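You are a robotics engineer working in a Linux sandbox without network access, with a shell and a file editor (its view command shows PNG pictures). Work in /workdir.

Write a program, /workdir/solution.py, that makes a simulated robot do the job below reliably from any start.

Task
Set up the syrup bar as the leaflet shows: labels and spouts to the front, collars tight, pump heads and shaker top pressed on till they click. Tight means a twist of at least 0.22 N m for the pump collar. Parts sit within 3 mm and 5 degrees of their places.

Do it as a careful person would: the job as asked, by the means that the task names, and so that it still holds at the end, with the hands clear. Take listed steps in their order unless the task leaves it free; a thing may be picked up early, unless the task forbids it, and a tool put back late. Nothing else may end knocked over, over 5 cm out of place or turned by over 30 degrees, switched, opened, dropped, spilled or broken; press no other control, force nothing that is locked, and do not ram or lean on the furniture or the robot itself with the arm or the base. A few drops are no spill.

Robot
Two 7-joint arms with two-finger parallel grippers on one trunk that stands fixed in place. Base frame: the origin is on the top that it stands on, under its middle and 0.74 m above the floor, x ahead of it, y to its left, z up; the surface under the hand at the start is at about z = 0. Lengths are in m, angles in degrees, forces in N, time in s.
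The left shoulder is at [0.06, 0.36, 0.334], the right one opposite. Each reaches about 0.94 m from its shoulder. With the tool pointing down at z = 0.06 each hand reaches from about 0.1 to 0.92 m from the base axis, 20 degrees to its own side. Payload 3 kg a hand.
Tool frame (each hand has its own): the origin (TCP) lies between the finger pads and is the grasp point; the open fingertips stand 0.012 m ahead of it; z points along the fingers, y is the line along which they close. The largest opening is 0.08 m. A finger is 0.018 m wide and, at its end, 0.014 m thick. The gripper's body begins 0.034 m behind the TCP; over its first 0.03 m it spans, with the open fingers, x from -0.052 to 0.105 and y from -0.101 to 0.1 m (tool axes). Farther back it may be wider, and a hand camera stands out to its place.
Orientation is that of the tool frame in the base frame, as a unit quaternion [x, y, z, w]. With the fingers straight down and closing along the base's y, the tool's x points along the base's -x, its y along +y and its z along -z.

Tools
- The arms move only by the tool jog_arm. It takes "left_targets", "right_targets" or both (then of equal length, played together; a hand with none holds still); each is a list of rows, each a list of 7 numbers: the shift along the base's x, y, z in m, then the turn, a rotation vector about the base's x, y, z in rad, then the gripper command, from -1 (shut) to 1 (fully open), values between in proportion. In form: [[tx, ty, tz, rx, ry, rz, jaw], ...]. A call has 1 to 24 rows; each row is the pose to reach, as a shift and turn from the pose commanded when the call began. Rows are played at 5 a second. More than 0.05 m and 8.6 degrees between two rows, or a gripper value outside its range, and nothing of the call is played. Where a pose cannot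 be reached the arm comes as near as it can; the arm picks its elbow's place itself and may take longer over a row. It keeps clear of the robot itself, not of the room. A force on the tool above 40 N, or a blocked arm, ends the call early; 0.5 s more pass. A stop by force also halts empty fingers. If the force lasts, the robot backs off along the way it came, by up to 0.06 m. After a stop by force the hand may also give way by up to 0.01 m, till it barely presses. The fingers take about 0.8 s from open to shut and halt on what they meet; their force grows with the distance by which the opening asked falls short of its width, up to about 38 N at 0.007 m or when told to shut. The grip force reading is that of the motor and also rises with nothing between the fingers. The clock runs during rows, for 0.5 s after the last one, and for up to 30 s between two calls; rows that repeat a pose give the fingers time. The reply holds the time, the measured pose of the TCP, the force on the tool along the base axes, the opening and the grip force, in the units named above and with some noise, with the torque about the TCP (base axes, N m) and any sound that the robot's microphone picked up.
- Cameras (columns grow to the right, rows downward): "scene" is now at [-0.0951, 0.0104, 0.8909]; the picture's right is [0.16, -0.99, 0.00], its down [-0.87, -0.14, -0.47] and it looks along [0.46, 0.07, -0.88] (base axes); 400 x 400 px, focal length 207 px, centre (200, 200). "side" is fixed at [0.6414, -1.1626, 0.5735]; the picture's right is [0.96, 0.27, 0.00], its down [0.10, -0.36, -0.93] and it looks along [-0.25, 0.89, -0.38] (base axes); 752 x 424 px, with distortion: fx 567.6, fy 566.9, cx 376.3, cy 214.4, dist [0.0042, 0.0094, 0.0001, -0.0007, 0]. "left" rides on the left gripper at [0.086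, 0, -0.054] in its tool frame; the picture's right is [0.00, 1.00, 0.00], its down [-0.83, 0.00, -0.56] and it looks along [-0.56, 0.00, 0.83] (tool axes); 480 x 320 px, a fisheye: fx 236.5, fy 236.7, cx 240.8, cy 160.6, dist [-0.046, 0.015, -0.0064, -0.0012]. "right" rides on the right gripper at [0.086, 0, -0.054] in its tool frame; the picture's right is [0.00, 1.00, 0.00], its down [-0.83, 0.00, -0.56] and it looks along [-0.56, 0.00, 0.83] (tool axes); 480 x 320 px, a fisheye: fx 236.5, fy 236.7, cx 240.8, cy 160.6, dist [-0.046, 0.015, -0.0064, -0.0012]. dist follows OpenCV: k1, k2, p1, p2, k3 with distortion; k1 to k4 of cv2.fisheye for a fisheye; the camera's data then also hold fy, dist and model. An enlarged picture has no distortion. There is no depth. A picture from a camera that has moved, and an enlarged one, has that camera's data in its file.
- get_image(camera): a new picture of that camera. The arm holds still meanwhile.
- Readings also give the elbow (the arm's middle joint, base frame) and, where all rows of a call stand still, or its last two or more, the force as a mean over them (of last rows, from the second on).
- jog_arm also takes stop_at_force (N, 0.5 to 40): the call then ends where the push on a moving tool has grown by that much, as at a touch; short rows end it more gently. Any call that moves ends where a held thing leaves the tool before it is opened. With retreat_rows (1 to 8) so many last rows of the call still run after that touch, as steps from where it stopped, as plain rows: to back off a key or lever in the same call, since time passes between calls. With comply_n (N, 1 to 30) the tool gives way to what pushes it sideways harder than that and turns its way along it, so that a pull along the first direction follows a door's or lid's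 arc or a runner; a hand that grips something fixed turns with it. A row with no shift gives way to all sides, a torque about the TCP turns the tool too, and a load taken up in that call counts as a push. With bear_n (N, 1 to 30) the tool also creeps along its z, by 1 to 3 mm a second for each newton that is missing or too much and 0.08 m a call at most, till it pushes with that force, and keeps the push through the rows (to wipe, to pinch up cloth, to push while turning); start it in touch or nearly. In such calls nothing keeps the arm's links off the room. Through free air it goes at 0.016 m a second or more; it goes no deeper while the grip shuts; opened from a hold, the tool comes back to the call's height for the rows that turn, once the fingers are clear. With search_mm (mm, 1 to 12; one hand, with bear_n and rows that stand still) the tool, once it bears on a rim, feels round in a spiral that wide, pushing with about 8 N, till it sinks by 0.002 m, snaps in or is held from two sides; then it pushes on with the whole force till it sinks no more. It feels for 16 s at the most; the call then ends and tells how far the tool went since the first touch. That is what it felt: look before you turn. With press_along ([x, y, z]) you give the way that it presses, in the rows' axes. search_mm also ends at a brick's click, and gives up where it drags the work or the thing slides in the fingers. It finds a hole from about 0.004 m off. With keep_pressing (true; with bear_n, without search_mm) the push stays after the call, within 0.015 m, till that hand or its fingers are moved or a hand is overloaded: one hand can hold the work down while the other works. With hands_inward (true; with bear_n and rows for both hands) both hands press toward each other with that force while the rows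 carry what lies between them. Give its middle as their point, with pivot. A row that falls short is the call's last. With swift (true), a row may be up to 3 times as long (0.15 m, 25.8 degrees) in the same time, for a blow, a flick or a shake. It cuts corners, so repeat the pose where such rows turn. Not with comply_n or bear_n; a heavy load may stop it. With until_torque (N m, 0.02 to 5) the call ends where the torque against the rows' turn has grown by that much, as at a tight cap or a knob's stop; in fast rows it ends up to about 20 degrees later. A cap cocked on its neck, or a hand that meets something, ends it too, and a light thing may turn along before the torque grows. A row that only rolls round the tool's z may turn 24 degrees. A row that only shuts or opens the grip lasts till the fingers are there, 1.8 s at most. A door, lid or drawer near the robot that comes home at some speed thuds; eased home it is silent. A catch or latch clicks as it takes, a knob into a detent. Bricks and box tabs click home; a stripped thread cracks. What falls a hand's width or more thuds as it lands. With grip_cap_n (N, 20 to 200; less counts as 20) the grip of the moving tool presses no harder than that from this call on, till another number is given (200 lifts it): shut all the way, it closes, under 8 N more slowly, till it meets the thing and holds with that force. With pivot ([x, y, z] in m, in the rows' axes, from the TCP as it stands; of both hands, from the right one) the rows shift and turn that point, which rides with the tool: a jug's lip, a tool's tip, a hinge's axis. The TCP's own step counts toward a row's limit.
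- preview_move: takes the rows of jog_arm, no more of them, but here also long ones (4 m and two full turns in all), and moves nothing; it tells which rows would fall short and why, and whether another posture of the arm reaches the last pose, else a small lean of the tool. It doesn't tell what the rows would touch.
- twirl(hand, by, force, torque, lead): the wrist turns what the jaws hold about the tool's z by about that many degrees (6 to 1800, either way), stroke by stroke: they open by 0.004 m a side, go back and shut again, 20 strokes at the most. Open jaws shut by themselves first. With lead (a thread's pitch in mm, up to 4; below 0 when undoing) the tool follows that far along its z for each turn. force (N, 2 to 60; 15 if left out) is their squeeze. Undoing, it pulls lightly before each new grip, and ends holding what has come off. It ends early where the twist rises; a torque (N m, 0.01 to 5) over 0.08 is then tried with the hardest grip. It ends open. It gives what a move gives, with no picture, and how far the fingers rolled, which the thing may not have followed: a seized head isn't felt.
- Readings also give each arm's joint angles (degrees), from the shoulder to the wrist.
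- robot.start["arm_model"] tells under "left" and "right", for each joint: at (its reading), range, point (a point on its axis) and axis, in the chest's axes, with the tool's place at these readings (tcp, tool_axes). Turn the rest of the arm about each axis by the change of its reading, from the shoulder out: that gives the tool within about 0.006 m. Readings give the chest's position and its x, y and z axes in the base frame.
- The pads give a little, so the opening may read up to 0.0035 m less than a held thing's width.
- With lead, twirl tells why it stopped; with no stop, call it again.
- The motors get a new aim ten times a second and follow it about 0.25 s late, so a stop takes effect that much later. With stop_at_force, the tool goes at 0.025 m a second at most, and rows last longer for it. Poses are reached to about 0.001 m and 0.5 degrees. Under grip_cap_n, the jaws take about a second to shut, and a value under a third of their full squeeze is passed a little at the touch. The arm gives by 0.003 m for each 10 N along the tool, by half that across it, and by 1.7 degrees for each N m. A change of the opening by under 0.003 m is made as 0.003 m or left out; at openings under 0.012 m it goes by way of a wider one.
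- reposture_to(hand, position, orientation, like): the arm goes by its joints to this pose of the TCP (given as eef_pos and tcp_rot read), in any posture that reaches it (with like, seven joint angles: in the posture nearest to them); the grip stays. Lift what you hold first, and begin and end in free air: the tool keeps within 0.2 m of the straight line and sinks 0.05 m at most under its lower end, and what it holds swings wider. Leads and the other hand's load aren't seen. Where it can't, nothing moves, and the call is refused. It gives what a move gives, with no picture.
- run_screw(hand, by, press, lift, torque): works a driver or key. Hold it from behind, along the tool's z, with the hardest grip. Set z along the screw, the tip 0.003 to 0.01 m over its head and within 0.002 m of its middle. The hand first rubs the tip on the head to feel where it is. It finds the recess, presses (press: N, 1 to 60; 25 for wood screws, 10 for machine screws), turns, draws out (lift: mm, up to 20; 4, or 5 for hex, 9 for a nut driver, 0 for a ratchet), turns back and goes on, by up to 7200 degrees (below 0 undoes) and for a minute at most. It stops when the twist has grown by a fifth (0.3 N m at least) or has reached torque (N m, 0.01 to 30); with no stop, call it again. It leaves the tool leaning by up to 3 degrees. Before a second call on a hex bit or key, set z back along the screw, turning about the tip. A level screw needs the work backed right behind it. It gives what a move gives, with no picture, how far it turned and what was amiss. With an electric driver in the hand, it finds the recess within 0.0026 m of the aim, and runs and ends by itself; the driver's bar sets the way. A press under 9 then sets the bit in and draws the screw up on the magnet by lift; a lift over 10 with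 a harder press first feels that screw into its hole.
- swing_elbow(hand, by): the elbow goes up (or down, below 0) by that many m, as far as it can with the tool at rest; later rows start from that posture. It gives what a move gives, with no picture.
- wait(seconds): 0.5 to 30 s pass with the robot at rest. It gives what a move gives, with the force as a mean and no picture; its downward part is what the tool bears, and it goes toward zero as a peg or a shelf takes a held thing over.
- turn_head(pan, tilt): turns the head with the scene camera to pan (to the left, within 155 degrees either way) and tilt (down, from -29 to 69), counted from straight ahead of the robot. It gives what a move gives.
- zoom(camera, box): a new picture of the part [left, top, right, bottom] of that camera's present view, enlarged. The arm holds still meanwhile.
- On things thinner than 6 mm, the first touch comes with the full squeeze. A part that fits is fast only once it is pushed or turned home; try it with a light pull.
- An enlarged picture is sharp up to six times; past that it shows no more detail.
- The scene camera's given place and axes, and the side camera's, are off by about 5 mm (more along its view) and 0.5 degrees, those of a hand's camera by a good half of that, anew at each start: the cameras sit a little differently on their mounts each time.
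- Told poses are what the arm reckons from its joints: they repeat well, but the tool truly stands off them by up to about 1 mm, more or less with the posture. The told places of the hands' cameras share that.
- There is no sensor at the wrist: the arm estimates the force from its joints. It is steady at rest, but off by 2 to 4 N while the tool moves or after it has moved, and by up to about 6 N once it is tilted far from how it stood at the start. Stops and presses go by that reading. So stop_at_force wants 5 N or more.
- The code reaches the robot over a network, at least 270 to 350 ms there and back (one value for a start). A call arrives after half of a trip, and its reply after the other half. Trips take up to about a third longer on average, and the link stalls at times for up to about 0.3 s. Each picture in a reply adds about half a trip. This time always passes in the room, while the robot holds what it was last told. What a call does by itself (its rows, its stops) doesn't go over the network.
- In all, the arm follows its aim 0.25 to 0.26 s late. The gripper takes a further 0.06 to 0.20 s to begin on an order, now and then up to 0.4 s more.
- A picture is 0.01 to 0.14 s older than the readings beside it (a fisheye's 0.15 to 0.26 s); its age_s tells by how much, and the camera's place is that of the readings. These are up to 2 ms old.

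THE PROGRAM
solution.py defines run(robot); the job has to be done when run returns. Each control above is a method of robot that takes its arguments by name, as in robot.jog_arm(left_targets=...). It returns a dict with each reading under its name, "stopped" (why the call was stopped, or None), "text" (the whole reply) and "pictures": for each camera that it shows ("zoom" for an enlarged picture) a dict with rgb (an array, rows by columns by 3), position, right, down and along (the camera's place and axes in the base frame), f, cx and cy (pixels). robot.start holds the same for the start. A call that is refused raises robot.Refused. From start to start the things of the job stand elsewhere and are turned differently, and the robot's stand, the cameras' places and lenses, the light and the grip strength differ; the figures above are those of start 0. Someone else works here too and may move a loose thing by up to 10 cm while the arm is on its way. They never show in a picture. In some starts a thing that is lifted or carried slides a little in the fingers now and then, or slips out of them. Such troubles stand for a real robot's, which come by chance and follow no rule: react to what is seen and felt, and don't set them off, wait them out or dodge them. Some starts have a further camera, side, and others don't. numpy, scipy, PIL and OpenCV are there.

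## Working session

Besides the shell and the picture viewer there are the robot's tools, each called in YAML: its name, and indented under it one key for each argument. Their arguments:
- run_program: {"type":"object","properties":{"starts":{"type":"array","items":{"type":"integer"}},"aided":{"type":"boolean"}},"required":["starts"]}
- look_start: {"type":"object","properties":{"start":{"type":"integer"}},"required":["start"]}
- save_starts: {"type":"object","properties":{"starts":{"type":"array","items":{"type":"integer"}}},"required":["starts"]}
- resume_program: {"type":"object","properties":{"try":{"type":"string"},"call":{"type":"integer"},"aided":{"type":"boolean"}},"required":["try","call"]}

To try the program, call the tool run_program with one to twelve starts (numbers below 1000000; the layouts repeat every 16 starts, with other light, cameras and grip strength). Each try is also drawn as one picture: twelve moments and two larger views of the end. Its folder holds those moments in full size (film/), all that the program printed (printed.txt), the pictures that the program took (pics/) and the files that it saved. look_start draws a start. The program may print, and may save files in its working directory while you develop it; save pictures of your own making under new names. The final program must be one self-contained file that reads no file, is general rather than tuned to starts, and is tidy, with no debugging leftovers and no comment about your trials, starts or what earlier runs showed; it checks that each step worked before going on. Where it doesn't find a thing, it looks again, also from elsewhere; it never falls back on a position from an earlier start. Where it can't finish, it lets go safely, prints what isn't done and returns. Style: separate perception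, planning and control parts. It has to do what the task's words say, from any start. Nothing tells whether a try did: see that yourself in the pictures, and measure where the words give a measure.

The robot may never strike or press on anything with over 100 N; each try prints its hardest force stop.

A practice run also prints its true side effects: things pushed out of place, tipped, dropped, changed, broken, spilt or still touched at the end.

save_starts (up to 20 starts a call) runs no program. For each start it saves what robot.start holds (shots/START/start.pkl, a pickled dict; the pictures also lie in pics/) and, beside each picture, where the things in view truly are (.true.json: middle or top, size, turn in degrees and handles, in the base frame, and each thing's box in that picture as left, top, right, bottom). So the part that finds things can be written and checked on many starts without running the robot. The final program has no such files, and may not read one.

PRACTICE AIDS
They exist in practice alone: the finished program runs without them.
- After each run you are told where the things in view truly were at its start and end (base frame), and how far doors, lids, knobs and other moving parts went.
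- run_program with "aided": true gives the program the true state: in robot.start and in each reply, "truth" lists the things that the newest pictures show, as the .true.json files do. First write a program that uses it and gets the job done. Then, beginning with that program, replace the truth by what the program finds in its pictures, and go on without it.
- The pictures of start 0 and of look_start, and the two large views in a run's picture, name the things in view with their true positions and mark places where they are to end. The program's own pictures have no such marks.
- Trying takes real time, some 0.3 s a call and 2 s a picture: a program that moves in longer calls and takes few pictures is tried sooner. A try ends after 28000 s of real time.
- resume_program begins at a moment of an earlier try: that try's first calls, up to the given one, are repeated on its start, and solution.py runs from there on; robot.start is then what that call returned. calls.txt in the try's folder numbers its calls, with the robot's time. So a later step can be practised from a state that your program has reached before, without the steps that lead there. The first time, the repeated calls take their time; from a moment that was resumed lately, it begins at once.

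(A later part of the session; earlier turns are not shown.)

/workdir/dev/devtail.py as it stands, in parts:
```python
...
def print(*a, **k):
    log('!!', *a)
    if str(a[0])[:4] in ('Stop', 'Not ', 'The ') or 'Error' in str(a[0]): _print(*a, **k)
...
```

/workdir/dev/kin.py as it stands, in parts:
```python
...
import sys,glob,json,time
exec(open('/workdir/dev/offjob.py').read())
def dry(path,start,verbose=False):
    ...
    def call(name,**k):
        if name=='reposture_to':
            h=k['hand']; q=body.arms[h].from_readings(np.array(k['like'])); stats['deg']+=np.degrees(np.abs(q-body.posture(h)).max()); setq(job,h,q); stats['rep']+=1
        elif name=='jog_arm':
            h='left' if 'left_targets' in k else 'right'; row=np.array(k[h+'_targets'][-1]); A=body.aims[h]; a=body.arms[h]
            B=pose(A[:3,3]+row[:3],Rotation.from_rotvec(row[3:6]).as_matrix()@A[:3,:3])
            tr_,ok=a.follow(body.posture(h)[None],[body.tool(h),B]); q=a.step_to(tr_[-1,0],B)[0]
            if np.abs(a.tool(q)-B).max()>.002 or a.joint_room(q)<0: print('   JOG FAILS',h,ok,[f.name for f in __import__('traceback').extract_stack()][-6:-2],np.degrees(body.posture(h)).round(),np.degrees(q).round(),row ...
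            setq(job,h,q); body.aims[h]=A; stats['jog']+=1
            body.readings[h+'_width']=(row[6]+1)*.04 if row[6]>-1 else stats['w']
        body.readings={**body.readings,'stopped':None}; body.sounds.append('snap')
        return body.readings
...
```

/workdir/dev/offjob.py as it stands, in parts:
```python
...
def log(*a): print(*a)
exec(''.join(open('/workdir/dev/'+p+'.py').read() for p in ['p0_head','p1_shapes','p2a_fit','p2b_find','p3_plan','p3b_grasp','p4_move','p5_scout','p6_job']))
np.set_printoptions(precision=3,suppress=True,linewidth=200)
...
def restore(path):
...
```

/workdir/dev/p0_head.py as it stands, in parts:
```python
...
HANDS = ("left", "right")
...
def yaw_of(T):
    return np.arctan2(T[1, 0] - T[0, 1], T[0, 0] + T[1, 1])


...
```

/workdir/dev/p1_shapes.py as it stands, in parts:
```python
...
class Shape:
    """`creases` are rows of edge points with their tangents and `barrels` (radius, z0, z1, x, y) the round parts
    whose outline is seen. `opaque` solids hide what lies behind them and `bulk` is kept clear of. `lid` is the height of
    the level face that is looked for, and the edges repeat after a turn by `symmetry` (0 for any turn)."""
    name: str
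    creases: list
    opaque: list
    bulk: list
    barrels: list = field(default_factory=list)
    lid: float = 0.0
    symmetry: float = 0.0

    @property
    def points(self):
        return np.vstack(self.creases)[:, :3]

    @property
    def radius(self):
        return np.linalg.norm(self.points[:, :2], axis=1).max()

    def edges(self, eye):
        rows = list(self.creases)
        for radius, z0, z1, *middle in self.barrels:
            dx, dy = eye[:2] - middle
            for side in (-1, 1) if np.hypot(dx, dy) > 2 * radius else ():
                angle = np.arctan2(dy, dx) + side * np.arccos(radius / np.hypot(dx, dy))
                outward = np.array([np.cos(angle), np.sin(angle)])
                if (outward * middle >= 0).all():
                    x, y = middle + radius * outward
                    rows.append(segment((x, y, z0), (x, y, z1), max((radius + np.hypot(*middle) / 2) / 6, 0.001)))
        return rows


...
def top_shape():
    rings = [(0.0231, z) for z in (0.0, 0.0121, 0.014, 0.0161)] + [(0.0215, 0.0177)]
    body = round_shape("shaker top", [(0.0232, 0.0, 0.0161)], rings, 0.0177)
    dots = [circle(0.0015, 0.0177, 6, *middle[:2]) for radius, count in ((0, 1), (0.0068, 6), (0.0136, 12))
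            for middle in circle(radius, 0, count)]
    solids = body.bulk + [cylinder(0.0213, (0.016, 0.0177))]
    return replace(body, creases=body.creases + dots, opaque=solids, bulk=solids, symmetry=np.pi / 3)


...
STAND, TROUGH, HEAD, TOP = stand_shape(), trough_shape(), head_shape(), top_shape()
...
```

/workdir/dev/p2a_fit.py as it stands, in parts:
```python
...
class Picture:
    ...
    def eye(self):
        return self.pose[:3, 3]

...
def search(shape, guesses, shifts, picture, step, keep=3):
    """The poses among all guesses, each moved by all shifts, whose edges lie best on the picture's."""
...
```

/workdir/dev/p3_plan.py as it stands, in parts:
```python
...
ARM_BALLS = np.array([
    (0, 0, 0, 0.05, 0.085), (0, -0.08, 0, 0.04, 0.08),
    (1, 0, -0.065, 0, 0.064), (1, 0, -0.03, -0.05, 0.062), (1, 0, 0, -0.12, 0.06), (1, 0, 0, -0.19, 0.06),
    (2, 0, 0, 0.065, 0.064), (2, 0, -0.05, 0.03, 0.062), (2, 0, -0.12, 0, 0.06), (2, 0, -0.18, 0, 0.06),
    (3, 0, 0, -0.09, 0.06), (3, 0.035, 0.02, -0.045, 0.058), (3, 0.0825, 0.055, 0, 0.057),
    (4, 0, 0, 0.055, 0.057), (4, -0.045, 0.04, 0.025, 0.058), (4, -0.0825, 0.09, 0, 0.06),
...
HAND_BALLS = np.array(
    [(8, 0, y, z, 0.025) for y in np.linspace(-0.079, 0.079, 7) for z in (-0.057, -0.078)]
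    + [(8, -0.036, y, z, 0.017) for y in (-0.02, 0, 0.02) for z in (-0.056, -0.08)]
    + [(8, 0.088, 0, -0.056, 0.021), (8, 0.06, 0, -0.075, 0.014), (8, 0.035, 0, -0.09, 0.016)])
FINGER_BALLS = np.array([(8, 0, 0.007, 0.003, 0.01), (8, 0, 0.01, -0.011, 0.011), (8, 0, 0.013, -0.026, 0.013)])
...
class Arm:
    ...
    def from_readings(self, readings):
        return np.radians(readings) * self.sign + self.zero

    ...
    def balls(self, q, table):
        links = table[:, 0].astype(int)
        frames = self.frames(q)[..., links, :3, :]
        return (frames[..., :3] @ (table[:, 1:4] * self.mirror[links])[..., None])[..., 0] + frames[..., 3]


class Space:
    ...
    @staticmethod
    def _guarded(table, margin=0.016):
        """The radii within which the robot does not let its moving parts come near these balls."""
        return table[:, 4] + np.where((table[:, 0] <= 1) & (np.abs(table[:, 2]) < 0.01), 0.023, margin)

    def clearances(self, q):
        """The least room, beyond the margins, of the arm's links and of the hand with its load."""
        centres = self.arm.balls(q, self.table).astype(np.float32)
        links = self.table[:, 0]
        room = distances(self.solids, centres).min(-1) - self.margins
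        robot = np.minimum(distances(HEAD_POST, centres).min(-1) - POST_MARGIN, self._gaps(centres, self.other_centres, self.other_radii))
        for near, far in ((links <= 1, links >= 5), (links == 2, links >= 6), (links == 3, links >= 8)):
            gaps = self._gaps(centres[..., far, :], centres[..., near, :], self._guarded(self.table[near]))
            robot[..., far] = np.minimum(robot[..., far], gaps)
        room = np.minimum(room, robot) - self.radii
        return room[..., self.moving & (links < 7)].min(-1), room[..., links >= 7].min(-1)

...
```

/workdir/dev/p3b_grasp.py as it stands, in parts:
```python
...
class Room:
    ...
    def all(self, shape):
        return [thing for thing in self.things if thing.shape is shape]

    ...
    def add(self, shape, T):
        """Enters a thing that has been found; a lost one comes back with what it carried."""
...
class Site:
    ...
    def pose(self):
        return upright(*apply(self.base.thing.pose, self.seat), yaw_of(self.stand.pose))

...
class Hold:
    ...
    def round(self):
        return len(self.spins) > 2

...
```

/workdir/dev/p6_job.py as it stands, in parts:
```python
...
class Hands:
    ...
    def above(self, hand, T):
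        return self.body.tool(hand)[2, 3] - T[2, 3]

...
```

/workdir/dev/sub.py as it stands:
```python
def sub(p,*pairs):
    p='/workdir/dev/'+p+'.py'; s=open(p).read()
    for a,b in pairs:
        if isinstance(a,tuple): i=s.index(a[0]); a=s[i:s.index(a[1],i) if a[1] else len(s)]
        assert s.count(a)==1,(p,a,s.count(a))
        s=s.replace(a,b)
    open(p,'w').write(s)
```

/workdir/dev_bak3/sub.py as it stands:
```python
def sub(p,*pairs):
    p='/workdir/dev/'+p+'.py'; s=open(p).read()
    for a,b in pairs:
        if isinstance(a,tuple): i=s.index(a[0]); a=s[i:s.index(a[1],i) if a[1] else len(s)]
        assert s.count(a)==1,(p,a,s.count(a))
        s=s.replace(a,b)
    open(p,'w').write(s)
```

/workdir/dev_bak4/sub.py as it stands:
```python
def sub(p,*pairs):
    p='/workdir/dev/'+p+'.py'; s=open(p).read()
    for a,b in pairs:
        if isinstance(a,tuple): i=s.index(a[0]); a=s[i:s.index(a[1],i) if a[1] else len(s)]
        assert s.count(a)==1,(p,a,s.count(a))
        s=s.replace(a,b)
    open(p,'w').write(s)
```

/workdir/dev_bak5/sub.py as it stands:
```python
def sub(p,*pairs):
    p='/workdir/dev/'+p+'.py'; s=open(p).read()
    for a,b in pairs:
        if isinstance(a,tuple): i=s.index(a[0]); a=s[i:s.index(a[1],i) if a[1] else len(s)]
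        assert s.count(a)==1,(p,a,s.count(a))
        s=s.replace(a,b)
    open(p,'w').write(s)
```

View /workdir/v/a.png

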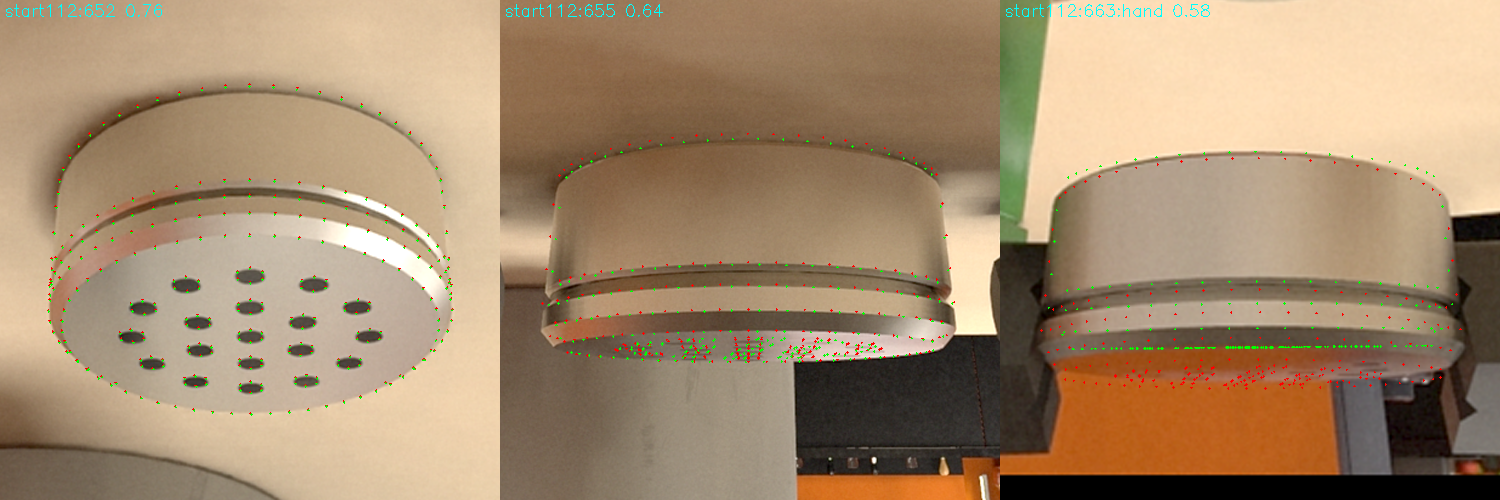

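```bash
cd /workdir; export OMP_NUM_THREADS=1 OPENBLAS_NUM_THREADS=1; grep -n "creases\|\.edges(\|\.points" dev/p2b_find.py | head; cat > t44.py <<'E'
exec(open('/workdir/dev/offjob.py').read())
import re,glob
job=restore('/workdir/runs/028_start112/cp_578.pkl')
table=np.vstack([ARM_BALLS,HAND_BALLS,FINGER_BALLS+[0,0,.023,0,0],(FINGER_BALLS+[0,0,.023,0,0])*[1,1,-1,1,1]])
links=table[:,0]
def gaps(hand,deg):
    arm=job.body.arms[hand]; q=arm.from_readings(np.array(deg)); c=arm.balls(q,table)
    d=np.linalg.norm(c[:,None]-c,axis=-1)-table[:,4]-table[:,4][:,None]
    ok=((links<=1)[:,None]&(links>=5))|((links==2)[:,None]&(links>=6))|((links==3)[:,None]&(links>=8))
    d[~ok]=9; i,j=np.unravel_index(d.argmin(),d.shape); return d[i,j]*1000,i,j,d
ref=set();acc=[]
for f in glob.glob('/workdir/runs/028_*/log.txt'):
    for l in open(f):
        if 'REFUSED' in l and 'reposture' in l:
            m=re.search(r'(left|right) (\[.*?\]) (\[.*?\])',l); ref.add((f[-11:-8],l.split()[0],l[l.index('REFUSED')+8:][:34],m[1],m[2],m[3]))
        elif 'reposture_to' in l:
            m=re.search(r' ([lr]) .* q (\[.*?\])',l)
            if m: acc.append(({'l':'left','r':'right'}[m[1]],eval(m[2])))
for r in sorted(ref): print(*r,'gap %.0f %d-%d'%gaps(r[3],eval(r[5]))[:3])
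g=sorted((gaps(*a)[:3]+(a,) for a in acc),key=lambda x:x[0])
for x in g[:14]: print('acc %.0f %d-%d'%x[:3],x[3])
E
python3 t44.py
```

```text
79:    rows, spin = np.vstack(shape.creases), np.exp(1j * yaw)
124:        share = len(fit.sure) / len(Outline(shape, fit.pose, picture, whole=True).points)
112 #582 it found no way there; nothing mov right [0.371, -0.394, 0.084] [-110.6, 42.5, 83.3, 163.8, -79.0, 43.1, 13.0] gap 82 6-21
112 #584 it found no way there; nothing mov right [0.371, -0.394, 0.084] [-112.9, 58.8, 83.0, 163.3, -86.7, 58.2, 15.0] gap 85 6-21
112 #587 it found no way there; nothing mov right [0.369, -0.473, 0.078] [-109.0, 16.4, 74.7, 163.9, -54.7, 19.6, -30.6] gap 85 6-21
112 #590 it found no way there; nothing mov right [0.371, -0.394, 0.084] [-110.6, 42.5, 83.3, 163.8, -79.0, 43.1, 28.0] gap 82 6-21
112 #593 it found no way there; nothing mov right [0.371, -0.394, 0.144] [-121.3, 61.0, 98.4, 165.1, -74.0, 64.2, 24.8] gap 76 6-21
115 #375 it found no way there; nothing mov right [0.226, -0.565, 0.279] [-39.5, -28.3, -13.4, 152.2, -1.2, 85.0, 10.7] gap 134 2-47
115 #483 it found no way there; nothing mov right [0.387, -0.446, 0.086] [-118.8, 42.5, 77.8, 163.4, -103.5, 32.5, 61.0] gap 82 4-20
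115 #484 it found no way there; nothing mov right [0.387, -0.446, 0.086] [-121.9, 52.2, 78.6, 164.1, -105.2, 41.6, 58.0] gap 79 4-20
115 #496 it found no way there; nothing mov right [0.373, -0.506, 0.096] [-133.9, 50.4, 79.9, 166.3, -125.3, 39.7, 83.1] gap 63 6-22
115 #497 it found no way there; nothing mov right [0.399, -0.536, 0.167] [-143.4, 48.3, 97.0, 164.0, -102.8, 37.6, 70.4] gap 81 6-21
125 #306 it found no way there; nothing mov right [0.257, -0.52, 0.267] [-29.1, -18.2, -17.5, 147.7, 6.1, 93.2, 14.3] gap 151 2-47
125 #357 it found no way there; nothing mov left [0.389, 0.206, 0.842] [25.0, -10.0, -0.0, 50.0, -0.0, 120.0, -0.0] gap 239 12-47
125 #594 it found no way there; nothing mov right [0.41, -0.297, 0.112] [-99.3, 50.5, 82.0, 161.5, -80.9, 35.5, -5.0] gap 95 6-21
126 #503 it found no way there; nothing mov right [0.402, -0.228, 0.172] [-97.1, 52.5, 98.3, 162.6, -70.6, 42.1, 3.3] gap 89 6-21
126 #505 it found no way there; nothing mov right [0.402, -0.228, 0.172] [-97.1, 52.5, 98.3, 162.6, -70.6, 42.1, 3.3] gap 89 6-21
126 #507 it found no way there; nothing mov right [0.402, -0.228, 0.172] [-97.1, 52.5, 98.3, 162.6, -70.6, 42.1, 3.3] gap 89 6-21
126 #509 it found no way there; nothing mov right [0.402, -0.228, 0.172] [-97.1, 52.5, 98.3, 162.6, -70.6, 42.1, 3.3] gap 89 6-21
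acc 26 2-19 ('left', [-77.0, -56.3, -68.7, 169.3, -45.5, 61.4, -96.8])
acc 35 2-47 ('left', [-19.8, -41.6, -25.7, 168.8, -19.5, 82.0, 3.3])
acc 37 2-47 ('left', [-18.9, -46.8, -41.1, 168.1, -19.9, 82.4, 26.3])
acc 38 2-47 ('right', [-4.8, -41.6, -34.2, 167.0, -19.9, 82.0, 12.9])
acc 38 2-47 ('right', [-4.9, -41.6, -34.0, 167.0, -19.8, 82.0, 12.6])
acc 38 2-47 ('right', [-4.9, -41.7, -34.0, 167.0, -19.8, 82.0, 12.8])
acc 39 2-47 ('right', [-4.7, -41.5, -34.0, 166.9, -19.8, 82.0, 13.0])
acc 40 3-47 ('right', [-3.7, -26.5, -8.0, 169.2, -5.3, 82.2, 0.7])
acc 40 2-47 ('right', [-3.7, -48.7, -31.0, 161.6, -17.4, 93.9, 14.4])
acc 40 2-47 ('right', [-3.5, -48.7, -31.2, 161.5, -17.5, 94.0, 14.7])
acc 40 2-47 ('right', [-3.5, -48.6, -31.1, 161.5, -17.4, 94.0, 14.6])
acc 40 2-47 ('right', [-3.7, -48.7, -30.9, 161.6, -17.4, 93.8, 14.6])
acc 40 2-47 ('right', [-3.7, -48.5, -30.8, 161.5, -17.4, 94.0, 14.4])
acc 41 2-47 ('left', [-22.5, -44.7, -37.3, 168.2, -17.2, 81.6, 23.5])
```

```bash
cd /workdir; export OMP_NUM_THREADS=1 OPENBLAS_NUM_THREADS=1; cat >> t44.py <<'E'
print('----')
def D(hand,deg):
    arm=job.body.arms[hand]; q=arm.from_readings(np.array(deg)); c=arm.balls(q,table)
    return np.linalg.norm(c[:,None]-c,axis=-1)-table[:,4]-table[:,4][:,None]
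for f in glob.glob('/workdir/runs/027_*/log.txt'):
    for l in open(f):
        if 'reposture_to' in l and 'REFUSED' not in l:
            m=re.search(r' ([lr]) .* q (\[.*?\])',l)
            if m: acc.append(({'l':'left','r':'right'}[m[1]],eval(m[2])))
A=np.array([D(*a) for a in acc]); print(len(acc))
lo=A.min(0)
for r in sorted(ref):
    d=D(r[3],eval(r[5])); x=np.where(links[:,None]+1<links,d-lo,9)
    print(r[0],r[1],[(int(i),int(j),round(d[i,j]*1000),round(lo[i,j]*1000)) for i,j in zip(*np.unravel_index(np.argsort(x,axis=None)[:4],x.shape))])
for hand in HANDS:
    Q=np.array([a[1] for a in acc if a[0]==hand]); s=Q[(Q[:,3]>156)&(np.abs(Q[:,4])>45)]; print(hand); print(s[np.argsort(s[:,4])][:,3:5].round().astype(int).tolist())
E
python3 t44.py | sed -n '/----/,$p'
```

```text
----
2689
112 #582 [(6, 19, 0, 12), (6, 20, 23, 35), (7, 19, 40, 51), (7, 20, 78, 88)]
112 #584 [(6, 19, 1, 12), (6, 20, 24, 35), (7, 19, 41, 51), (7, 20, 79, 88)]
112 #587 [(0, 6, 141, 141), (23, 40, 64, 64), (20, 24, 31, 31), (22, 46, 100, 100)]
112 #590 [(6, 19, 0, 12), (6, 20, 23, 35), (7, 19, 40, 51), (7, 20, 78, 88)]
112 #593 [(6, 20, 21, 35), (7, 20, 75, 88), (7, 19, 38, 51), (6, 19, 0, 12)]
115 #375 [(0, 6, 141, 141), (2, 10, 111, 111), (20, 34, 92, 92), (21, 34, 75, 75)]
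115 #483 [(7, 20, 82, 88), (7, 19, 45, 51), (6, 20, 30, 35), (7, 18, 42, 47)]
115 #484 [(7, 20, 79, 88), (6, 20, 27, 35), (7, 19, 43, 51), (7, 18, 40, 47)]
115 #496 [(7, 20, 82, 88), (1, 17, 286, 292), (6, 17, 63, 69), (7, 17, 62, 67)]
115 #497 [(6, 20, 22, 35), (6, 19, 0, 12), (7, 20, 78, 88), (7, 19, 40, 51)]
125 #306 [(0, 6, 141, 141), (20, 24, 31, 31), (20, 34, 92, 92), (20, 33, 108, 108)]
125 #357 [(0, 6, 141, 141), (9, 13, 51, 51), (8, 13, 103, 103), (2, 10, 111, 111)]
125 #594 [(6, 19, 12, 12), (6, 20, 35, 35), (6, 18, 33, 33), (7, 20, 88, 88)]
126 #503 [(7, 20, 88, 88), (21, 47, 74, 74), (21, 48, 65, 65), (0, 6, 141, 141)]
126 #505 [(7, 20, 88, 88), (21, 47, 74, 74), (21, 48, 65, 65), (0, 6, 141, 141)]
126 #507 [(7, 20, 88, 88), (21, 47, 74, 74), (21, 48, 65, 65), (0, 6, 141, 141)]
126 #509 [(7, 20, 88, 88), (21, 47, 74, 74), (21, 48, 65, 65), (0, 6, 141, 141)]
left
[[169, -46]]
right
[[157, -145], [166, -133], [159, -133], [162, -120], [167, -118], [160, -94], [162, -88], [161, -84], [161, -78], [159, -67], [160, -60], [159, -56], [162, -55], [162, -55], [162, -55], [162, -54], [159, -53], [163, -52], [158, -51], [160, -48], [165, -46], [159, -46], [160, -45], [160, 48], [169, 49], [162, 53], [159, 54], [159, 61], [159, 62], [167, 73], [169, 73], [161, 74], [162, 74], [169, 78], [164, 78], [167, 82]]
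```

```bash
cd /workdir; export OMP_NUM_THREADS=1 OPENBLAS_NUM_THREADS=1; cat >> t44.py <<'E'
print('====')
print((lo[6:10,16:21]*1000).round())
g=A[:,6:10,16:21].min((1,2))*1000; print(np.percentile(g,[0,.5,1,2,5,10,20,50]).round())
for r in sorted(ref): print(r[0],r[1],round(D(r[3],eval(r[5]))[6:10,16:21].min()*1000),end=' | ')
print()
for q4 in (150,160,165,170):
    print(q4,[round(D('right',[0,0,0,q4,q5,60,0])[6:10,16:21].min()*1000) for q5 in range(-150,151,30)])
E
python3 t44.py | sed -n '/====/,$p'; R=1 Q=1 W=300 dev/lg 028_start115 372 376 | cut -c1-220; R=1 Q=1 dev/lg 028_start125 304 307 | cut -c1-220;  R=1 Q=1 dev/lg 028_start125 355 358 | cut -c1-220
```

```text
====
[[106.  69.  33.  12.  35.]
 [ 94.  67.  47.  51.  88.]
 [ 78.  67.  69.  95. 140.]
 [ 70.  74.  94. 133. 184.]]
[ 12.  48.  69.  78.  93. 102. 115. 159.]
112 #582 0 | 112 #584 1 | 112 #587 19 | 112 #590 0 | 112 #593 0 | 115 #375 110 | 115 #483 9 | 115 #484 6 | 115 #496 17 | 115 #497 0 | 125 #306 120 | 125 #357 213 | 125 #594 12 | 126 #503 16 | 126 #505 16 | 126 #507 16 | 126 #509 16 | 
150 [115, 115, 115, 115, 115, 115, 115, 115, 115, 115, 115]
160 [94, 92, 84, 91, 94, 94, 94, 94, 94, 94, 94]
165 [82, 76, 63, 68, 82, 82, 82, 82, 82, 82, 82]
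170 [70, 59, 41, 42, 70, 70, 70, 70, 70, 70, 70]
#372 twirl {by: 900 force: 22 torque: 0.4 lead: 3.2} l p [0.3662 -0.1562 0.162] F [-2.0 0.4 0.0] w 0.056 0.0 fingers rolled: 761.0 | strokes: 7 | stopped: the twist at the wrist rose to the torque asked for
#373 jog l d=[0.3 -1.1 70. ] j=0.40 n=4 p [0.3661 -0.157 0.2322] F [-2.4 0.3 0.5] w 0.056 0.1 
 done collar of the raspberry flask [(raspberry s [0.366 -0.155 0.084] 92.0 0) (pump [0.367 -0.155 0.113] -58.0 0) (pump collar [0.366 -0.155 0.147] 79.0 0)]
== collar of the mint flask
CHECKPOINT 373 cpu 174 real 1310
#374 rep l p [0.3904 0.2056 0.8422] F [-1.6 -0.5 -0.1] w 0.056 0.0 q [25.9 -9.8 -0.5 49.8 -0.3 120.0 0.1] dq 1 
#375 reposture_to {} REFUSED it found no way there; nothing moved right [0.226 -0.565 0.279] [-39.5 -28.3 -13.4 152.2 -1.2 85.0 10.7]
#375 rep r p [0.2259 -0.5655 0.279] F [1.4 0.0 -0.2] w 0.054 0.1 q [-38.9 -28.5 -14.1 152.2 -1.5 85.0 10.8] dq 1 
#376 rep r p [0.2267 -0.5651 0.0786] F [0.8 2.0 0.8] w 0.054 0.0 q [-35.5 3.4 -16.8 159.8 6.6 47.2 1.8] dq 2 
#304 jog l d=[-0. -0.1 70. ] j=0.37 n=4 p [0.4085 0.0072 0.2327] F [-1.5 -0.5 -1.3] w 0.0549 0.0 
 done collar of the cake batter flask [(cake batter [0.408 0.008 0.084] -91.0 0) (pump [0.409 0.008 0.113] -62.0 0) (pump collar [0.408 0.008 0.147] -144.0 0)]
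== collar of the chocolate flask
CHECKPOINT 304 cpu 150 real 1080
#305 rep l p [0.3896 0.2067 0.8423] F [-0.7 -0.8 -0.1] w 0.0549 0.0 q [19.4 -10.2 3.7 50.2 1.7 119.8 -0.7] dq 6 
#306 reposture_to {} REFUSED it found no way there; nothing moved right [0.257 -0.52 0.267] [-29.1 -18.2 -17.5 147.7 6.1 93.2 14.3]
#306 rep r p [0.2567 -0.5203 0.2673] F [1.6 -0.3 -0.7] w 0.0303 0.0 q [-28.5 -18.3 -18.1 147.8 6.1 93.1 14.5] dq 1 
#307 rep r p [0.2575 -0.5212 0.0676] F [0.0 0.9 -1.1] w 0.0303 0.0 q [-26.4 13.8 -17.9 151.1 16.5 61.6 0.3] dq 2 
#355 twirl {by: 900 force: 22 torque: 0.4 lead: 3.2} l p [0.4086 -0.0694 0.1591] F [0.0 -2.8 1.2] w 0.0561 0.0 fingers rolled: 771.0 | strokes: 8 | stopped: the twist at the wrist rose to the torque asked for
#356 jog l d=[0.6 -1.7 70. ] j=0.40 n=4 p [0.4089 -0.0709 0.2291] F [-0.4 0.3 -0.3] w 0.0561 0.1 
 done collar of the chocolate flask [(chocolate s [0.408 -0.068 0.084] -91.0 0) (pump [0.408 -0.068 0.113] -61.0 0) (pump collar [0.408 -0.068 0.147] 24.0 0)]
== collar of the raspberry flask
CHECKPOINT 356 cpu 165 real 1221
#357 reposture_to {} REFUSED it found no way there; nothing moved left [0.389 0.206 0.842] [25.0 -10.0 -0.0 50.0 -0.0 120.0 -0.0]
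#357 rep l p [0.3894 0.2069 0.8425] F [0.3 -1.7 -0.2] w 0.0561 0.1 q [21.6 -10.3 2.2 50.4 1.1 119.6 -0.7] dq 3 
#358 rep r p [0.3933 -0.6613 0.267] F [-1.6 -0.6 0.3] w 0.054 0.1 q [-22.6 -0.5 -23.8 126.9 11.2 74.5 23.5] dq 11 
```

```bash
cd /workdir; export OMP_NUM_THREADS=1 OPENBLAS_NUM_THREADS=1; python3 - <<'E'
exec(open('/workdir/dev/sub.py').read())
sub('p3_plan',('(links == 2, links >= 6)','(links == 2, links >= 5)'),('def _guarded(table, margin=0.016)','def _guarded(table, margin=0.02)'))
sub('p1_shapes',('''    whose outline is seen. `opaque` solids hide what lies behind them and `bulk` is kept clear of. `lid` is the height of
    the level face that is looked for, and the edges repeat after a turn by `symmetry` (0 for any turn)."""''','''    whose outline is seen. `opaque` solids hide what lies behind them and `bulk` is kept clear of. `lid` is the height of
    the level face that is looked for, with `marks` that show only from well above. The edges repeat after a turn by
    `symmetry` (0 for any turn)."""'''),
('''    symmetry: float = 0.0

''','''    symmetry: float = 0.0
    marks: list = field(default_factory=list)

'''),
('        rows = list(self.creases)\n','        rows = self.creases + (self.marks if eye[2] - self.lid > 0.45 * np.hypot(*eye[:2]) else [])\n'),
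('replace(body, creases=body.creases + dots, opaque','replace(body, marks=dots, opaque'))
E
sed -n 60,152p dev/p2b_find.py; grep -nE "^==|!!|found" runs/028_start114/log.txt | grep -E "head|!!" | cut -c1-200 | uniq -f1 | head -30; ls runs/028_start114/cp_* | sort -t_ -k3 -n | tail -2
```

```text
def table_colour(picture, area):
    colours, _, shown = plan_view(picture, 0, 0.004, area)
    return np.median(colours[shown] if shown.any() else colours.reshape(-1, 3), axis=0)


def table_edges(picture, table):
    """The table's area, from where its colour ends at the sides and from the dark gap at its far edge."""
    colours, points, shown = plan_view(picture, 0, 0.004, np.array([[0.3, 0.92], [-1.0, 1.0]]))
    x, y = points[0, :, 0], points[:, 0, 1]
    plain = Paint(None, (-0.1, 0, 0), (0.45, 0.12, 0.15)).likeness(colours, table) > 0.25
    share = (plain & shown)[:, x < 0.75].sum(1) / shown[:, x < 0.75].sum(1).clip(1)
    left = y[(y > 0.42) & ((ndimage.maximum_filter1d(share, 15, origin=-7) < 0.2) | (y == y[-1]))][0]
    brightness = np.median(colours[(y > left - 1.0) & (y < left)].mean(-1), axis=0)
    far = x[x > 0.7][np.gradient(brightness)[x > 0.7].argmin()]
    return np.array([[WHOLE_AREA[0, 0], far], [WHOLE_AREA[1, 0], left]])


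def lid_template(shape, yaw, step, half):
    """Layers that correlate with edge directions along the lid's outline and with the right colour inside it."""
    rows, spin = np.vstack(shape.creases), np.exp(1j * yaw)
    rows = rows[np.abs(rows[:, 2] - shape.lid) < 0.0025]
    edge, along, core = ((v[:, 0] + 1j * v[:, 1]) * spin for v in (rows, rows[:, 3:], PAINTS[shape].core))
    template = np.zeros((2 * half + 1, 2 * half + 1, 3), np.float32)
    for layer, (places, weights) in enumerate(((edge, -(along ** 2).real), (edge, -(along ** 2).imag), (core, 0.5))):
        cells = tuple(np.round(v / step).astype(int) + half for v in (places.imag, places.real))
        np.add.at(template[..., layer], cells, weights / max(1, len(places)))
    return template


def lid_matches(shape, picture, area, table):
    """Upright poses within the area at which the picture looks most like the shape's lid, the best first."""
    step = max(np.clip(shape.radius / 30, 0.0008, 0.003), picture.grain(np.r_[area.mean(1), 0]))
    half = int(shape.radius / step) + 1
    colours, points, shown = plan_view(picture, shape.lid, step, area + [-half * step, half * step])
    if shown.sum() < 100:
        return
    image = cv2.GaussianBlur(colours, (0, 0), 0.6)
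    noise = np.median(np.linalg.norm(np.diff(image, axis=1), axis=-1)[shown[:, 1:]]) + 0.004
    likeness = PAINTS[shape].likeness(cv2.GaussianBlur(colours, (0, 0), 0.0015 / step), table) * shown
    layers = cv2.GaussianBlur(np.dstack([Tones(image, noise, 1).edges * shown[..., None], likeness]), (0, 0), 0.6)
    likely = cv2.dilate(cv2.GaussianBlur(likeness, (0, 0), 0.005 / step), np.ones((int(max(0.025, shape.radius) / step),) * 2)) > 0.35
    patches = ndimage.find_objects(ndimage.label(likely[half:-half, half:-half])[0])
    points, best = points[half:-half, half:-half], np.zeros(np.subtract(shown.shape, 2 * half), np.float32)
    best_yaw = np.zeros(best.shape)
    for yaw in np.linspace(0, shape.symmetry, int(shape.symmetry * half / 2.5) + 1, endpoint=False):
        template = lid_template(shape, yaw, step, half)
        for patch in patches:
            score = cv2.matchTemplate(layers[tuple(slice(s.start, s.stop + 2 * half) for s in patch)], template, cv2.TM_CCORR)
            best_yaw[patch][score > best[patch]], best[patch] = yaw, np.maximum(best[patch], score)
    while best.max() > 0.2:
        cell = np.unravel_index(best.argmax(), best.shape)
        yield upright(*points[cell][:2], 0, best_yaw[cell])
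        cv2.circle(best, (int(cell[1]), int(cell[0])), int(min(1.5 * shape.radius, 0.035) / step), 0, -1)


def spot(shape, picture, area, count, taken=(), freedom=RESTING):
    """Sightings (score, pose) of the shape standing within the area and clear of the solids `taken`, the surest first."""
    table, paint, found = table_colour(picture, area), PAINTS[shape], []
    for T in lid_matches(shape, picture, area, table):
        if len(taken) and distances(taken, apply(T, paint.core * [1, 1, 0] + 0.01 * UP)).min() < 0:
            continue
        yaws = (0, np.pi) if shape is STAND else (0,)
        fit = max((locate(shape, T @ upright(0, 0, 0, yaw), picture, 0.009, 0, freedom) for yaw in yaws), key=lambda fit: fit.support)
        colour = np.median(sample(picture.tones(1).image, picture.project(apply(fit.pose, paint.core))), axis=0)
        share = len(fit.sure) / len(Outline(shape, fit.pose, picture, whole=True).points)
        found.append((fit.support / paint.clarity * paint.likeness(colour, table) ** 0.3 * min(1, share / 0.7), fit.pose))
        if sum(score > 0.9 for score, _ in found) >= count or len(found) == count + 8:
            break
    return sorted(found, key=lambda sighting: -sighting[0])


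def spot_leaflet(picture, area):
    guesses = [upright(0.56, area[1, 1] - 0.65, 0, yaw) for yaw in np.arange(-115, -64, 2.5) * DEG]
    starts = search(LEAFLET, guesses, grid_of(0.006, (0.16, 0, 0), (0, 0.35, 0)), picture, 0.006, 2)
    return max((locate(LEAFLET, start, picture, 0.035, 2 * DEG) for start in starts), key=lambda fit: fit.support)


def label_signs(T, picture):
    """For each face of a flask that the picture shows well (by quarter turns from its front): how much it looks like
    the label, which has dark lettering on paper under a coloured band."""
    x, z = np.arange(-0.015, 0.015, 0.0004), np.arange(0.036, 0.086, 0.0004)
    signs = {}
    for quarter in range(4):
        face = T @ upright(0, 0, 0, quarter * np.pi / 2)
        points = apply(face, lattice(x, [-0.025], z)).reshape(len(x), len(z), 3)
        uv, probes = picture.project(points), points[::12, ::12].reshape(-1, 3)
        facing = unit(picture.eye - points.mean((0, 1))) @ -face[:3, 1]
        if facing > 0.27 and picture.shows(uv).all() and hidden(probes, picture.eye, picture.blockers).mean() < 0.2:
            colours = sample(picture.tones(0.7).image, uv)
            strokes = cv2.morphologyEx(colours.mean(-1), cv2.MORPH_BLACKHAT, np.ones((1, 31)))
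            paper, band = (np.median(colours[:, np.abs(z - height) < 0.004], axis=(0, 1)) for height in (0.067, 0.081))
            signs[quarter] = np.sqrt(np.percentile(strokes[:, np.abs(z - 0.054) < 0.009], 90) * max(0.0, (paper - band).max()))
    return signs
49:   #34 found pump head [ 369. -180.    0.] ERR [-0.4 -4.5 -0.5] yaw -2.3 tilt 0.0/0
50:   #34 found pump head [ 344. -116.    0.] ERR [ 0.7 -3.5 -0.5] yaw 1.4 tilt 0.0/0
51:   #34 found pump head [214. 410.   0.] 
551:== head of the cake batter flask
596:== head of the chocolate flask
624:== head of the raspberry flask
660:== head of the mint flask
682:   #487 found pump head [162. 404.   0.] 
683:!! head of the mint flask: the pump head is out of reach
693:!! Stopped: the head of the mint flask could not be fitted.
697:!! Not done, or not confirmed: head of the mint flask, sprinkle shaker, shaker top.
runs/028_start114/cp_439.pkl
runs/028_start114/cp_467.pkl
```

```bash
cd /workdir; export OMP_NUM_THREADS=1 OPENBLAS_NUM_THREADS=1; python3 - <<'E'
exec(open('/workdir/dev/sub.py').read())
sub('p2b_find',('rows, spin = np.vstack(shape.creases),','rows, spin = np.vstack(shape.creases + shape.marks),'))
E
R=1 W=200 dev/lg 028_start114 467 520; grep -A24 "^area" runs/028_start114/log.txt | cut -c1-80 | grep -v "pump \["; grep -n "found" runs/028_start114/log.txt | tail -5
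```

```text
#467 jog r d=[-0.5 0.1 70. ] j=0.15 n=4 p [0.4217 0.1468 0.2637] F [0.4 -0.3 -0.8] w 0.046 0.0 
 done head of the raspberry flask [(raspberry s [0.423 0.148 0.084] -90.0 0) (pump [0.423 0.148 0.113] -61.0 0) (pump collar [0.423 0.148 0.147] -32.0 0) (pump head [0.402 0.149 0.191] -93.0 1)]
== head of the mint flask
CHECKPOINT 467 cpu 212 real 1595
#468 rep r p [0.1791 0.0885 0.2046] F [1.2 0.6 -0.4] w 0.046 0.1 dq 2 
#470 rep r p [0.2617 0.2685 0.2041] F [-0.9 0.2 -0.8] w 0.046 0.0 dq 1 
#472 rep r p [0.4923 -0.1538 0.7716] F [0.5 1.1 -0.2] w 0.046 0.1 dq 8 
#473 rep r p [0.4234 -0.3612 0.8422] F [0.9 0.8 0.7] w 0.046 0.1 dq 4 
#482 rep l p [0.2619 0.6811 0.4042] F [0.0 0.2 3.4] w 0.055 0.1 dq 0 
#483 rep l p [0.2618 0.6811 0.2041] F [0.0 1.5 2.8] w 0.055 0.0 dq 2 
#485 rep l p [0.147 0.6612 0.2197] F [1.7 1.2 1.1] w 0.055 0.1 dq 2 
#486 rep l p [-0.0257 0.633 0.1764] F [0.8 0.4 -0.7] w 0.055 0.0 dq 1 
 #487 found pump head [162. 404. 0.] 
!! head of the mint flask: the pump head is out of reach
!! head of the mint flask: the pump head is out of reach
!! head of the mint flask: the pump head is out of reach
!! head of the mint flask: the pump head is out of reach
!! head of the mint flask: the pump head is out of reach
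!! head of the mint flask: the pump head is out of reach
!! head of the mint flask: the pump head is out of reach
!! head of the mint flask: the pump head is out of reach
!! head of the mint flask: the pump head is out of reach
!! head of the mint flask: the pump head is out of reach
!! Stopped: the head of the mint flask could not be fitted.
#488 rep l p [0.0028 0.6381 0.452] F [0.4 0.9 -0.1] w 0.055 0.0 dq 1 
#489 rep l p [0.4368 0.336 0.7835] F [0.2 1.6 1.6] w 0.055 0.0 dq 1 
#490 rep l p [0.3892 0.2062 0.8422] F [0.5 0.7 1.8] w 0.055 0.1 dq 3 
!! Not done or not confirmed: head of the mint flask sprinkle shaker shaker top.
REAL 1971 cpu 398
area [[-0.02, 0.7840000000000005], [-0.85, 0.8120000000000016]]
   stand [396.4  145.83  -0.01] -90  ERR [-0.6 -1.2 -0. ] yaw 0.3 tilt 0.0/0
   leaflet [554.08 114.67  -0.  ] -84  
   rack [ 484.91 -233.78    0.  ] 81  
   cake batter flask [549.92 501.49   0.  ] 57 {3: 0.0} ERR [-0.1  1.5 -0.5] yaw
   raspberry flask [456.28 557.56   0.  ] 44 {3: 0.04} ERR [-0.7  1.6 -0.5] yaw 
   mint flask [383.92 417.53   0.  ] 37 {3: 0.02} ERR [-0.1  0.5 -0.5] yaw -0.0 
   sprinkle shaker [337.08 577.41   0.  ] 0  ERR [2.1 3.4 0. ] yaw -0.0 tilt 0.0
   drip trough [230.44 183.8    0.  ] 97  ERR [-0.6 -0.2  0. ] yaw -0.4 tilt 0.0
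   pump collar [196.65 -14.95   0.  ] 0  ERR [-1.4 -2.9 -0.5] yaw 0.0 tilt 0.0/0
   pump collar [ 272.9 -271.5    0. ] 0  
   pump collar [ 184.04 -147.72    0.  ] 0  ERR [-1.  -4.7 -0.5] yaw -0.0 tilt 0
   pump collar [ 259.47 -164.21    0.  ] 0  ERR [-0.5 -4.2 -0.5] yaw -0.0 tilt 0
   pump head [ 368.87 -180.28    0.  ] -9  ERR [-0.4 -4.5 -0.5] yaw -2.3 tilt 0.
   pump head [ 344.38 -115.51    0.  ] 98  ERR [ 0.7 -3.5 -0.5] yaw 1.4 tilt 0.0
   pump head [214.03 410.11   0.  ] 27  
   shaker top [253.9   -7.85   0.  ] 30  
   chocolate flask [217.14 638.99   0.  ] 70 {0: 0.07} ERR [-0.9  1.  -0.5] yaw 
#80 reposture_to  r  t 190.7 p [0.2191, 0.1675, 0.3351] F [1.3, 0.9, -0.3] T [-0
#81 reposture_to  r  t 193.3 p [0.187, 0.1613, 0.365] F [0.4, 0.3, -1.4] T [-0.0
#82 reposture_to  r  t 194.9 p [0.1865, 0.1626, 0.1645] F [-0.5, 0.3, 0.9] T [0.
50:   #34 found pump head [ 344. -116.    0.] ERR [ 0.7 -3.5 -0.5] yaw 1.4 tilt 0.0/0
51:   #34 found pump head [214. 410.   0.] 
52:   #34 found shaker top [254.  -8.   0.] 
67:   #48 found chocolate flask [217. 639.   0.] ERR [-0.9  1.  -0.5] yaw 0.5 tilt 0.0/0
682:   #487 found pump head [162. 404.   0.] 
```

View /workdir/runs/028_start114/film/11_1261s.png

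```text
The path /workdir/runs/028_start114/film/11_1261s.png does not exist. Please provide a valid path.
```

```bash
cd /workdir; export OMP_NUM_THREADS=1 OPENBLAS_NUM_THREADS=1; for r in runs/02*_start2 runs/02*_start18 runs/02*_start98 runs/02*_start34; do [ -f $r/log.txt ] && echo $r && grep -E "found pump head" $r/log.txt; done; python3 dev/show.py 028_start114 487 469 471 486 2>&1 | tail -1; cat dev/show.py; cat dev/kin.py
```

```text
runs/020_start2
   #33 found pump head [ 369. -177.    0.] ERR [-0.2 -1.2 -0.5] yaw -2.4 tilt 0.0/0
   #33 found pump head [ 345. -113.    0.] ERR [ 1.6 -0.6 -0.5] yaw 1.2 tilt 0.0/0
   #33 found pump head [217. 410.   0.] 
   #50 found pump head [162. 405.   0.] 
runs/024_start2
runs/025_start2
   #33 found pump head [ 369. -177.    0.] ERR [-0.3 -1.3 -0.5] yaw -2.3 tilt 0.0/0
   #33 found pump head [ 345. -113.    0.] ERR [ 1.4 -0.7 -0.5] yaw 1.3 tilt 0.0/0
   #33 found pump head [217. 410.   0.] 
   #44 found pump head [162. 405.   0.] 
KeyError: 486
import sys; sys.path.insert(0,'/workdir/dev')
from lib import *
# show.py RUN n n n ... : pictures taken at these call numbers
P={p['n']:p for p in run_pics(sys.argv[1])}
save('a.png',grid([label(bright(P[int(n)]['rgb']),n) for n in sys.argv[2:]],3 if len(sys.argv)!=6 else 2))
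# kinematic dry run of the whole job from an explored room: python3 dev/kin.py START...
import sys,glob,json,time
exec(open('/workdir/dev/offjob.py').read())
def dry(path,start,verbose=False):
    job=restore(path); body=job.body; room=job.room
    tr=json.load(open(f'/workdir/shots/{start%16}/pics/000_scene.true.json'))['things']
    for cam in ('left','right','side'):
        try: tr+=json.load(open(f'/workdir/shots/{start%16}/pics/000_{cam}.true.json'))['things']
        except FileNotFoundError: pass
    for sh in FLASKS:
        x=next((t for t in tr if t['name']==sh.name.replace(' flask',' syrup flask')),None)
        if x and not room.all(sh): room.add(sh,upright(*x['centre'][:2],0,x['yaw']*DEG))
        if x: room.all(sh)[0].pose=upright(*room.all(sh)[0].pose[:2,3],0,x['yaw']*DEG)
    if start==6: room.all(TROUGH)[0].pose=upright(.174,-.002,0,54*DEG)
    stats=dict(rep=0,jog=0,deg=0)
    def call(name,**k):
        if name=='reposture_to':
            h=k['hand']; q=body.arms[h].from_readings(np.array(k['like'])); stats['deg']+=np.degrees(np.abs(q-body.posture(h)).max()); setq(job,h,q); stats['rep']+=1
        elif name=='jog_arm':
            h='left' if 'left_targets' in k else 'right'; row=np.array(k[h+'_targets'][-1]); A=body.aims[h]; a=body.arms[h]
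            B=pose(A[:3,3]+row[:3],Rotation.from_rotvec(row[3:6]).as_matrix()@A[:3,:3])
            tr_,ok=a.follow(body.posture(h)[None],[body.tool(h),B]); q=a.step_to(tr_[-1,0],B)[0]
            if np.abs(a.tool(q)-B).max()>.002 or a.joint_room(q)<0: print('   JOG FAILS',h,ok,[f.name for f in __import__('traceback').extract_stack()][-6:-2],np.degrees(body.posture(h)).round(),np.degrees(q).round(),row)
            setq(job,h,q); body.aims[h]=A; stats['jog']+=1
            body.readings[h+'_width']=(row[6]+1)*.04 if row[6]>-1 else stats['w']
        body.readings={**body.readings,'stopped':None}; body.sounds.append('snap')
        return body.readings
    body.call=call
    sc=job.scout; sc.inspect=lambda *a,**k:None; sc.inspect_load=lambda *a,**k:None; sc.read_label=lambda f,**k:None
    hands=job.hands; hands.push=lambda hand,seated,force: body.move(hand,seated); hands.screw=hands.straighten=lambda *a:True
    job.check=lambda *a:True
    _pick=hands.pick; out=[]
    def pick(load,picks):
        stats['w']=load.hold.width; tilt=np.degrees(np.arcsin(np.clip(load.grip[2,0],-1,1)))*-1
        out.append(f"{picks[0].hand[0]}{'/%d'%round(tilt) if abs(tilt)>1 else ''}{'S' if load.hold.short or load.hold.at!=HOLDS[load.thing.shape].at else ''}:{picks[0].cost:.1f}"); return _pick(load,picks)
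    hands.pick=pick
    _put=hands.put_by
    def put(*a): out.append('by'); return _put(*a)
    hands.put_by=put
    globals()['ATTEMPTS']=2
    t0=time.time()
    for s in job.sites:
        if s.thing: continue
        out.append('|'+s.name[:2]); t1=time.time()
        try: job.fill(s)
        except Trouble as e:
            out.append(f'FAIL {e} {[np.round(t.pose[:2,3],3).tolist() for t in room.all(s.shape) if not t.placed]}'); break
        if time.time()-t1>15: out.append(f'({time.time()-t1:.0f}s)')
    print(start,f'cpu {time.time()-t0:.0f}',{k:round(v) for k,v in stats.items() if k!='w'},' '.join(out),flush=True)
    return job
if __name__=='__main__':
  for s in map(int,sys.argv[1:]):
    path={2:'runs/020_start2',4:'runs/020_start4',103:'runs/027_start103'}.get(s) or sorted(glob.glob(f'runs/02[34]_start{s}'))[-1]
    dry(min(glob.glob(path+'/cp_*.pkl'),key=lambda p:int(p.split('_')[-1][:-4])),s)
```

```bash
cd /workdir; export OMP_NUM_THREADS=1 OPENBLAS_NUM_THREADS=1; python3 dev/show.py 028_start114 487 469 471 484; cat > t45.py <<'E'
exec(open('/workdir/dev/offjob.py').read())
import glob
for r in ('020_start2','025_start2'):
    job=restore(min(glob.glob(f'/workdir/runs/{r}/cp_*.pkl'),key=lambda p:int(p.split('_')[-1][:-4])))
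    print([(t.pose[:2,3].round(3).tolist(),round(np.degrees(yaw_of(t.pose)))) for t in job.room.all(HEAD)],job.body.arms['left'].base[:3,3])
job=restore('/workdir/runs/028_start114/cp_467.pkl'); print(job.body.arms['left'].base[:3,3])
print([(t.shape.name,t.pose[:2,3].round(3).tolist()) for t in job.room.things if not t.placed])
E
python3 t45.py
```

```text
[([0.369, -0.177], -9), ([0.345, -0.113], 98), ([0.217, 0.41], 27), ([0.162, 0.405], -179)] [0.06  0.36  0.001]
[([0.369, -0.177], -9), ([0.345, -0.113], 98), ([0.217, 0.41], 27), ([0.162, 0.405], -179)] [0.06  0.36  0.001]
[0.06  0.36  0.001]
[('stand', [0.397, 0.147]), ('leaflet', [0.554, 0.115]), ('rack', [0.485, -0.234]), ('sprinkle shaker', [0.337, 0.577]), ('shaker top', [0.254, -0.008])]
```

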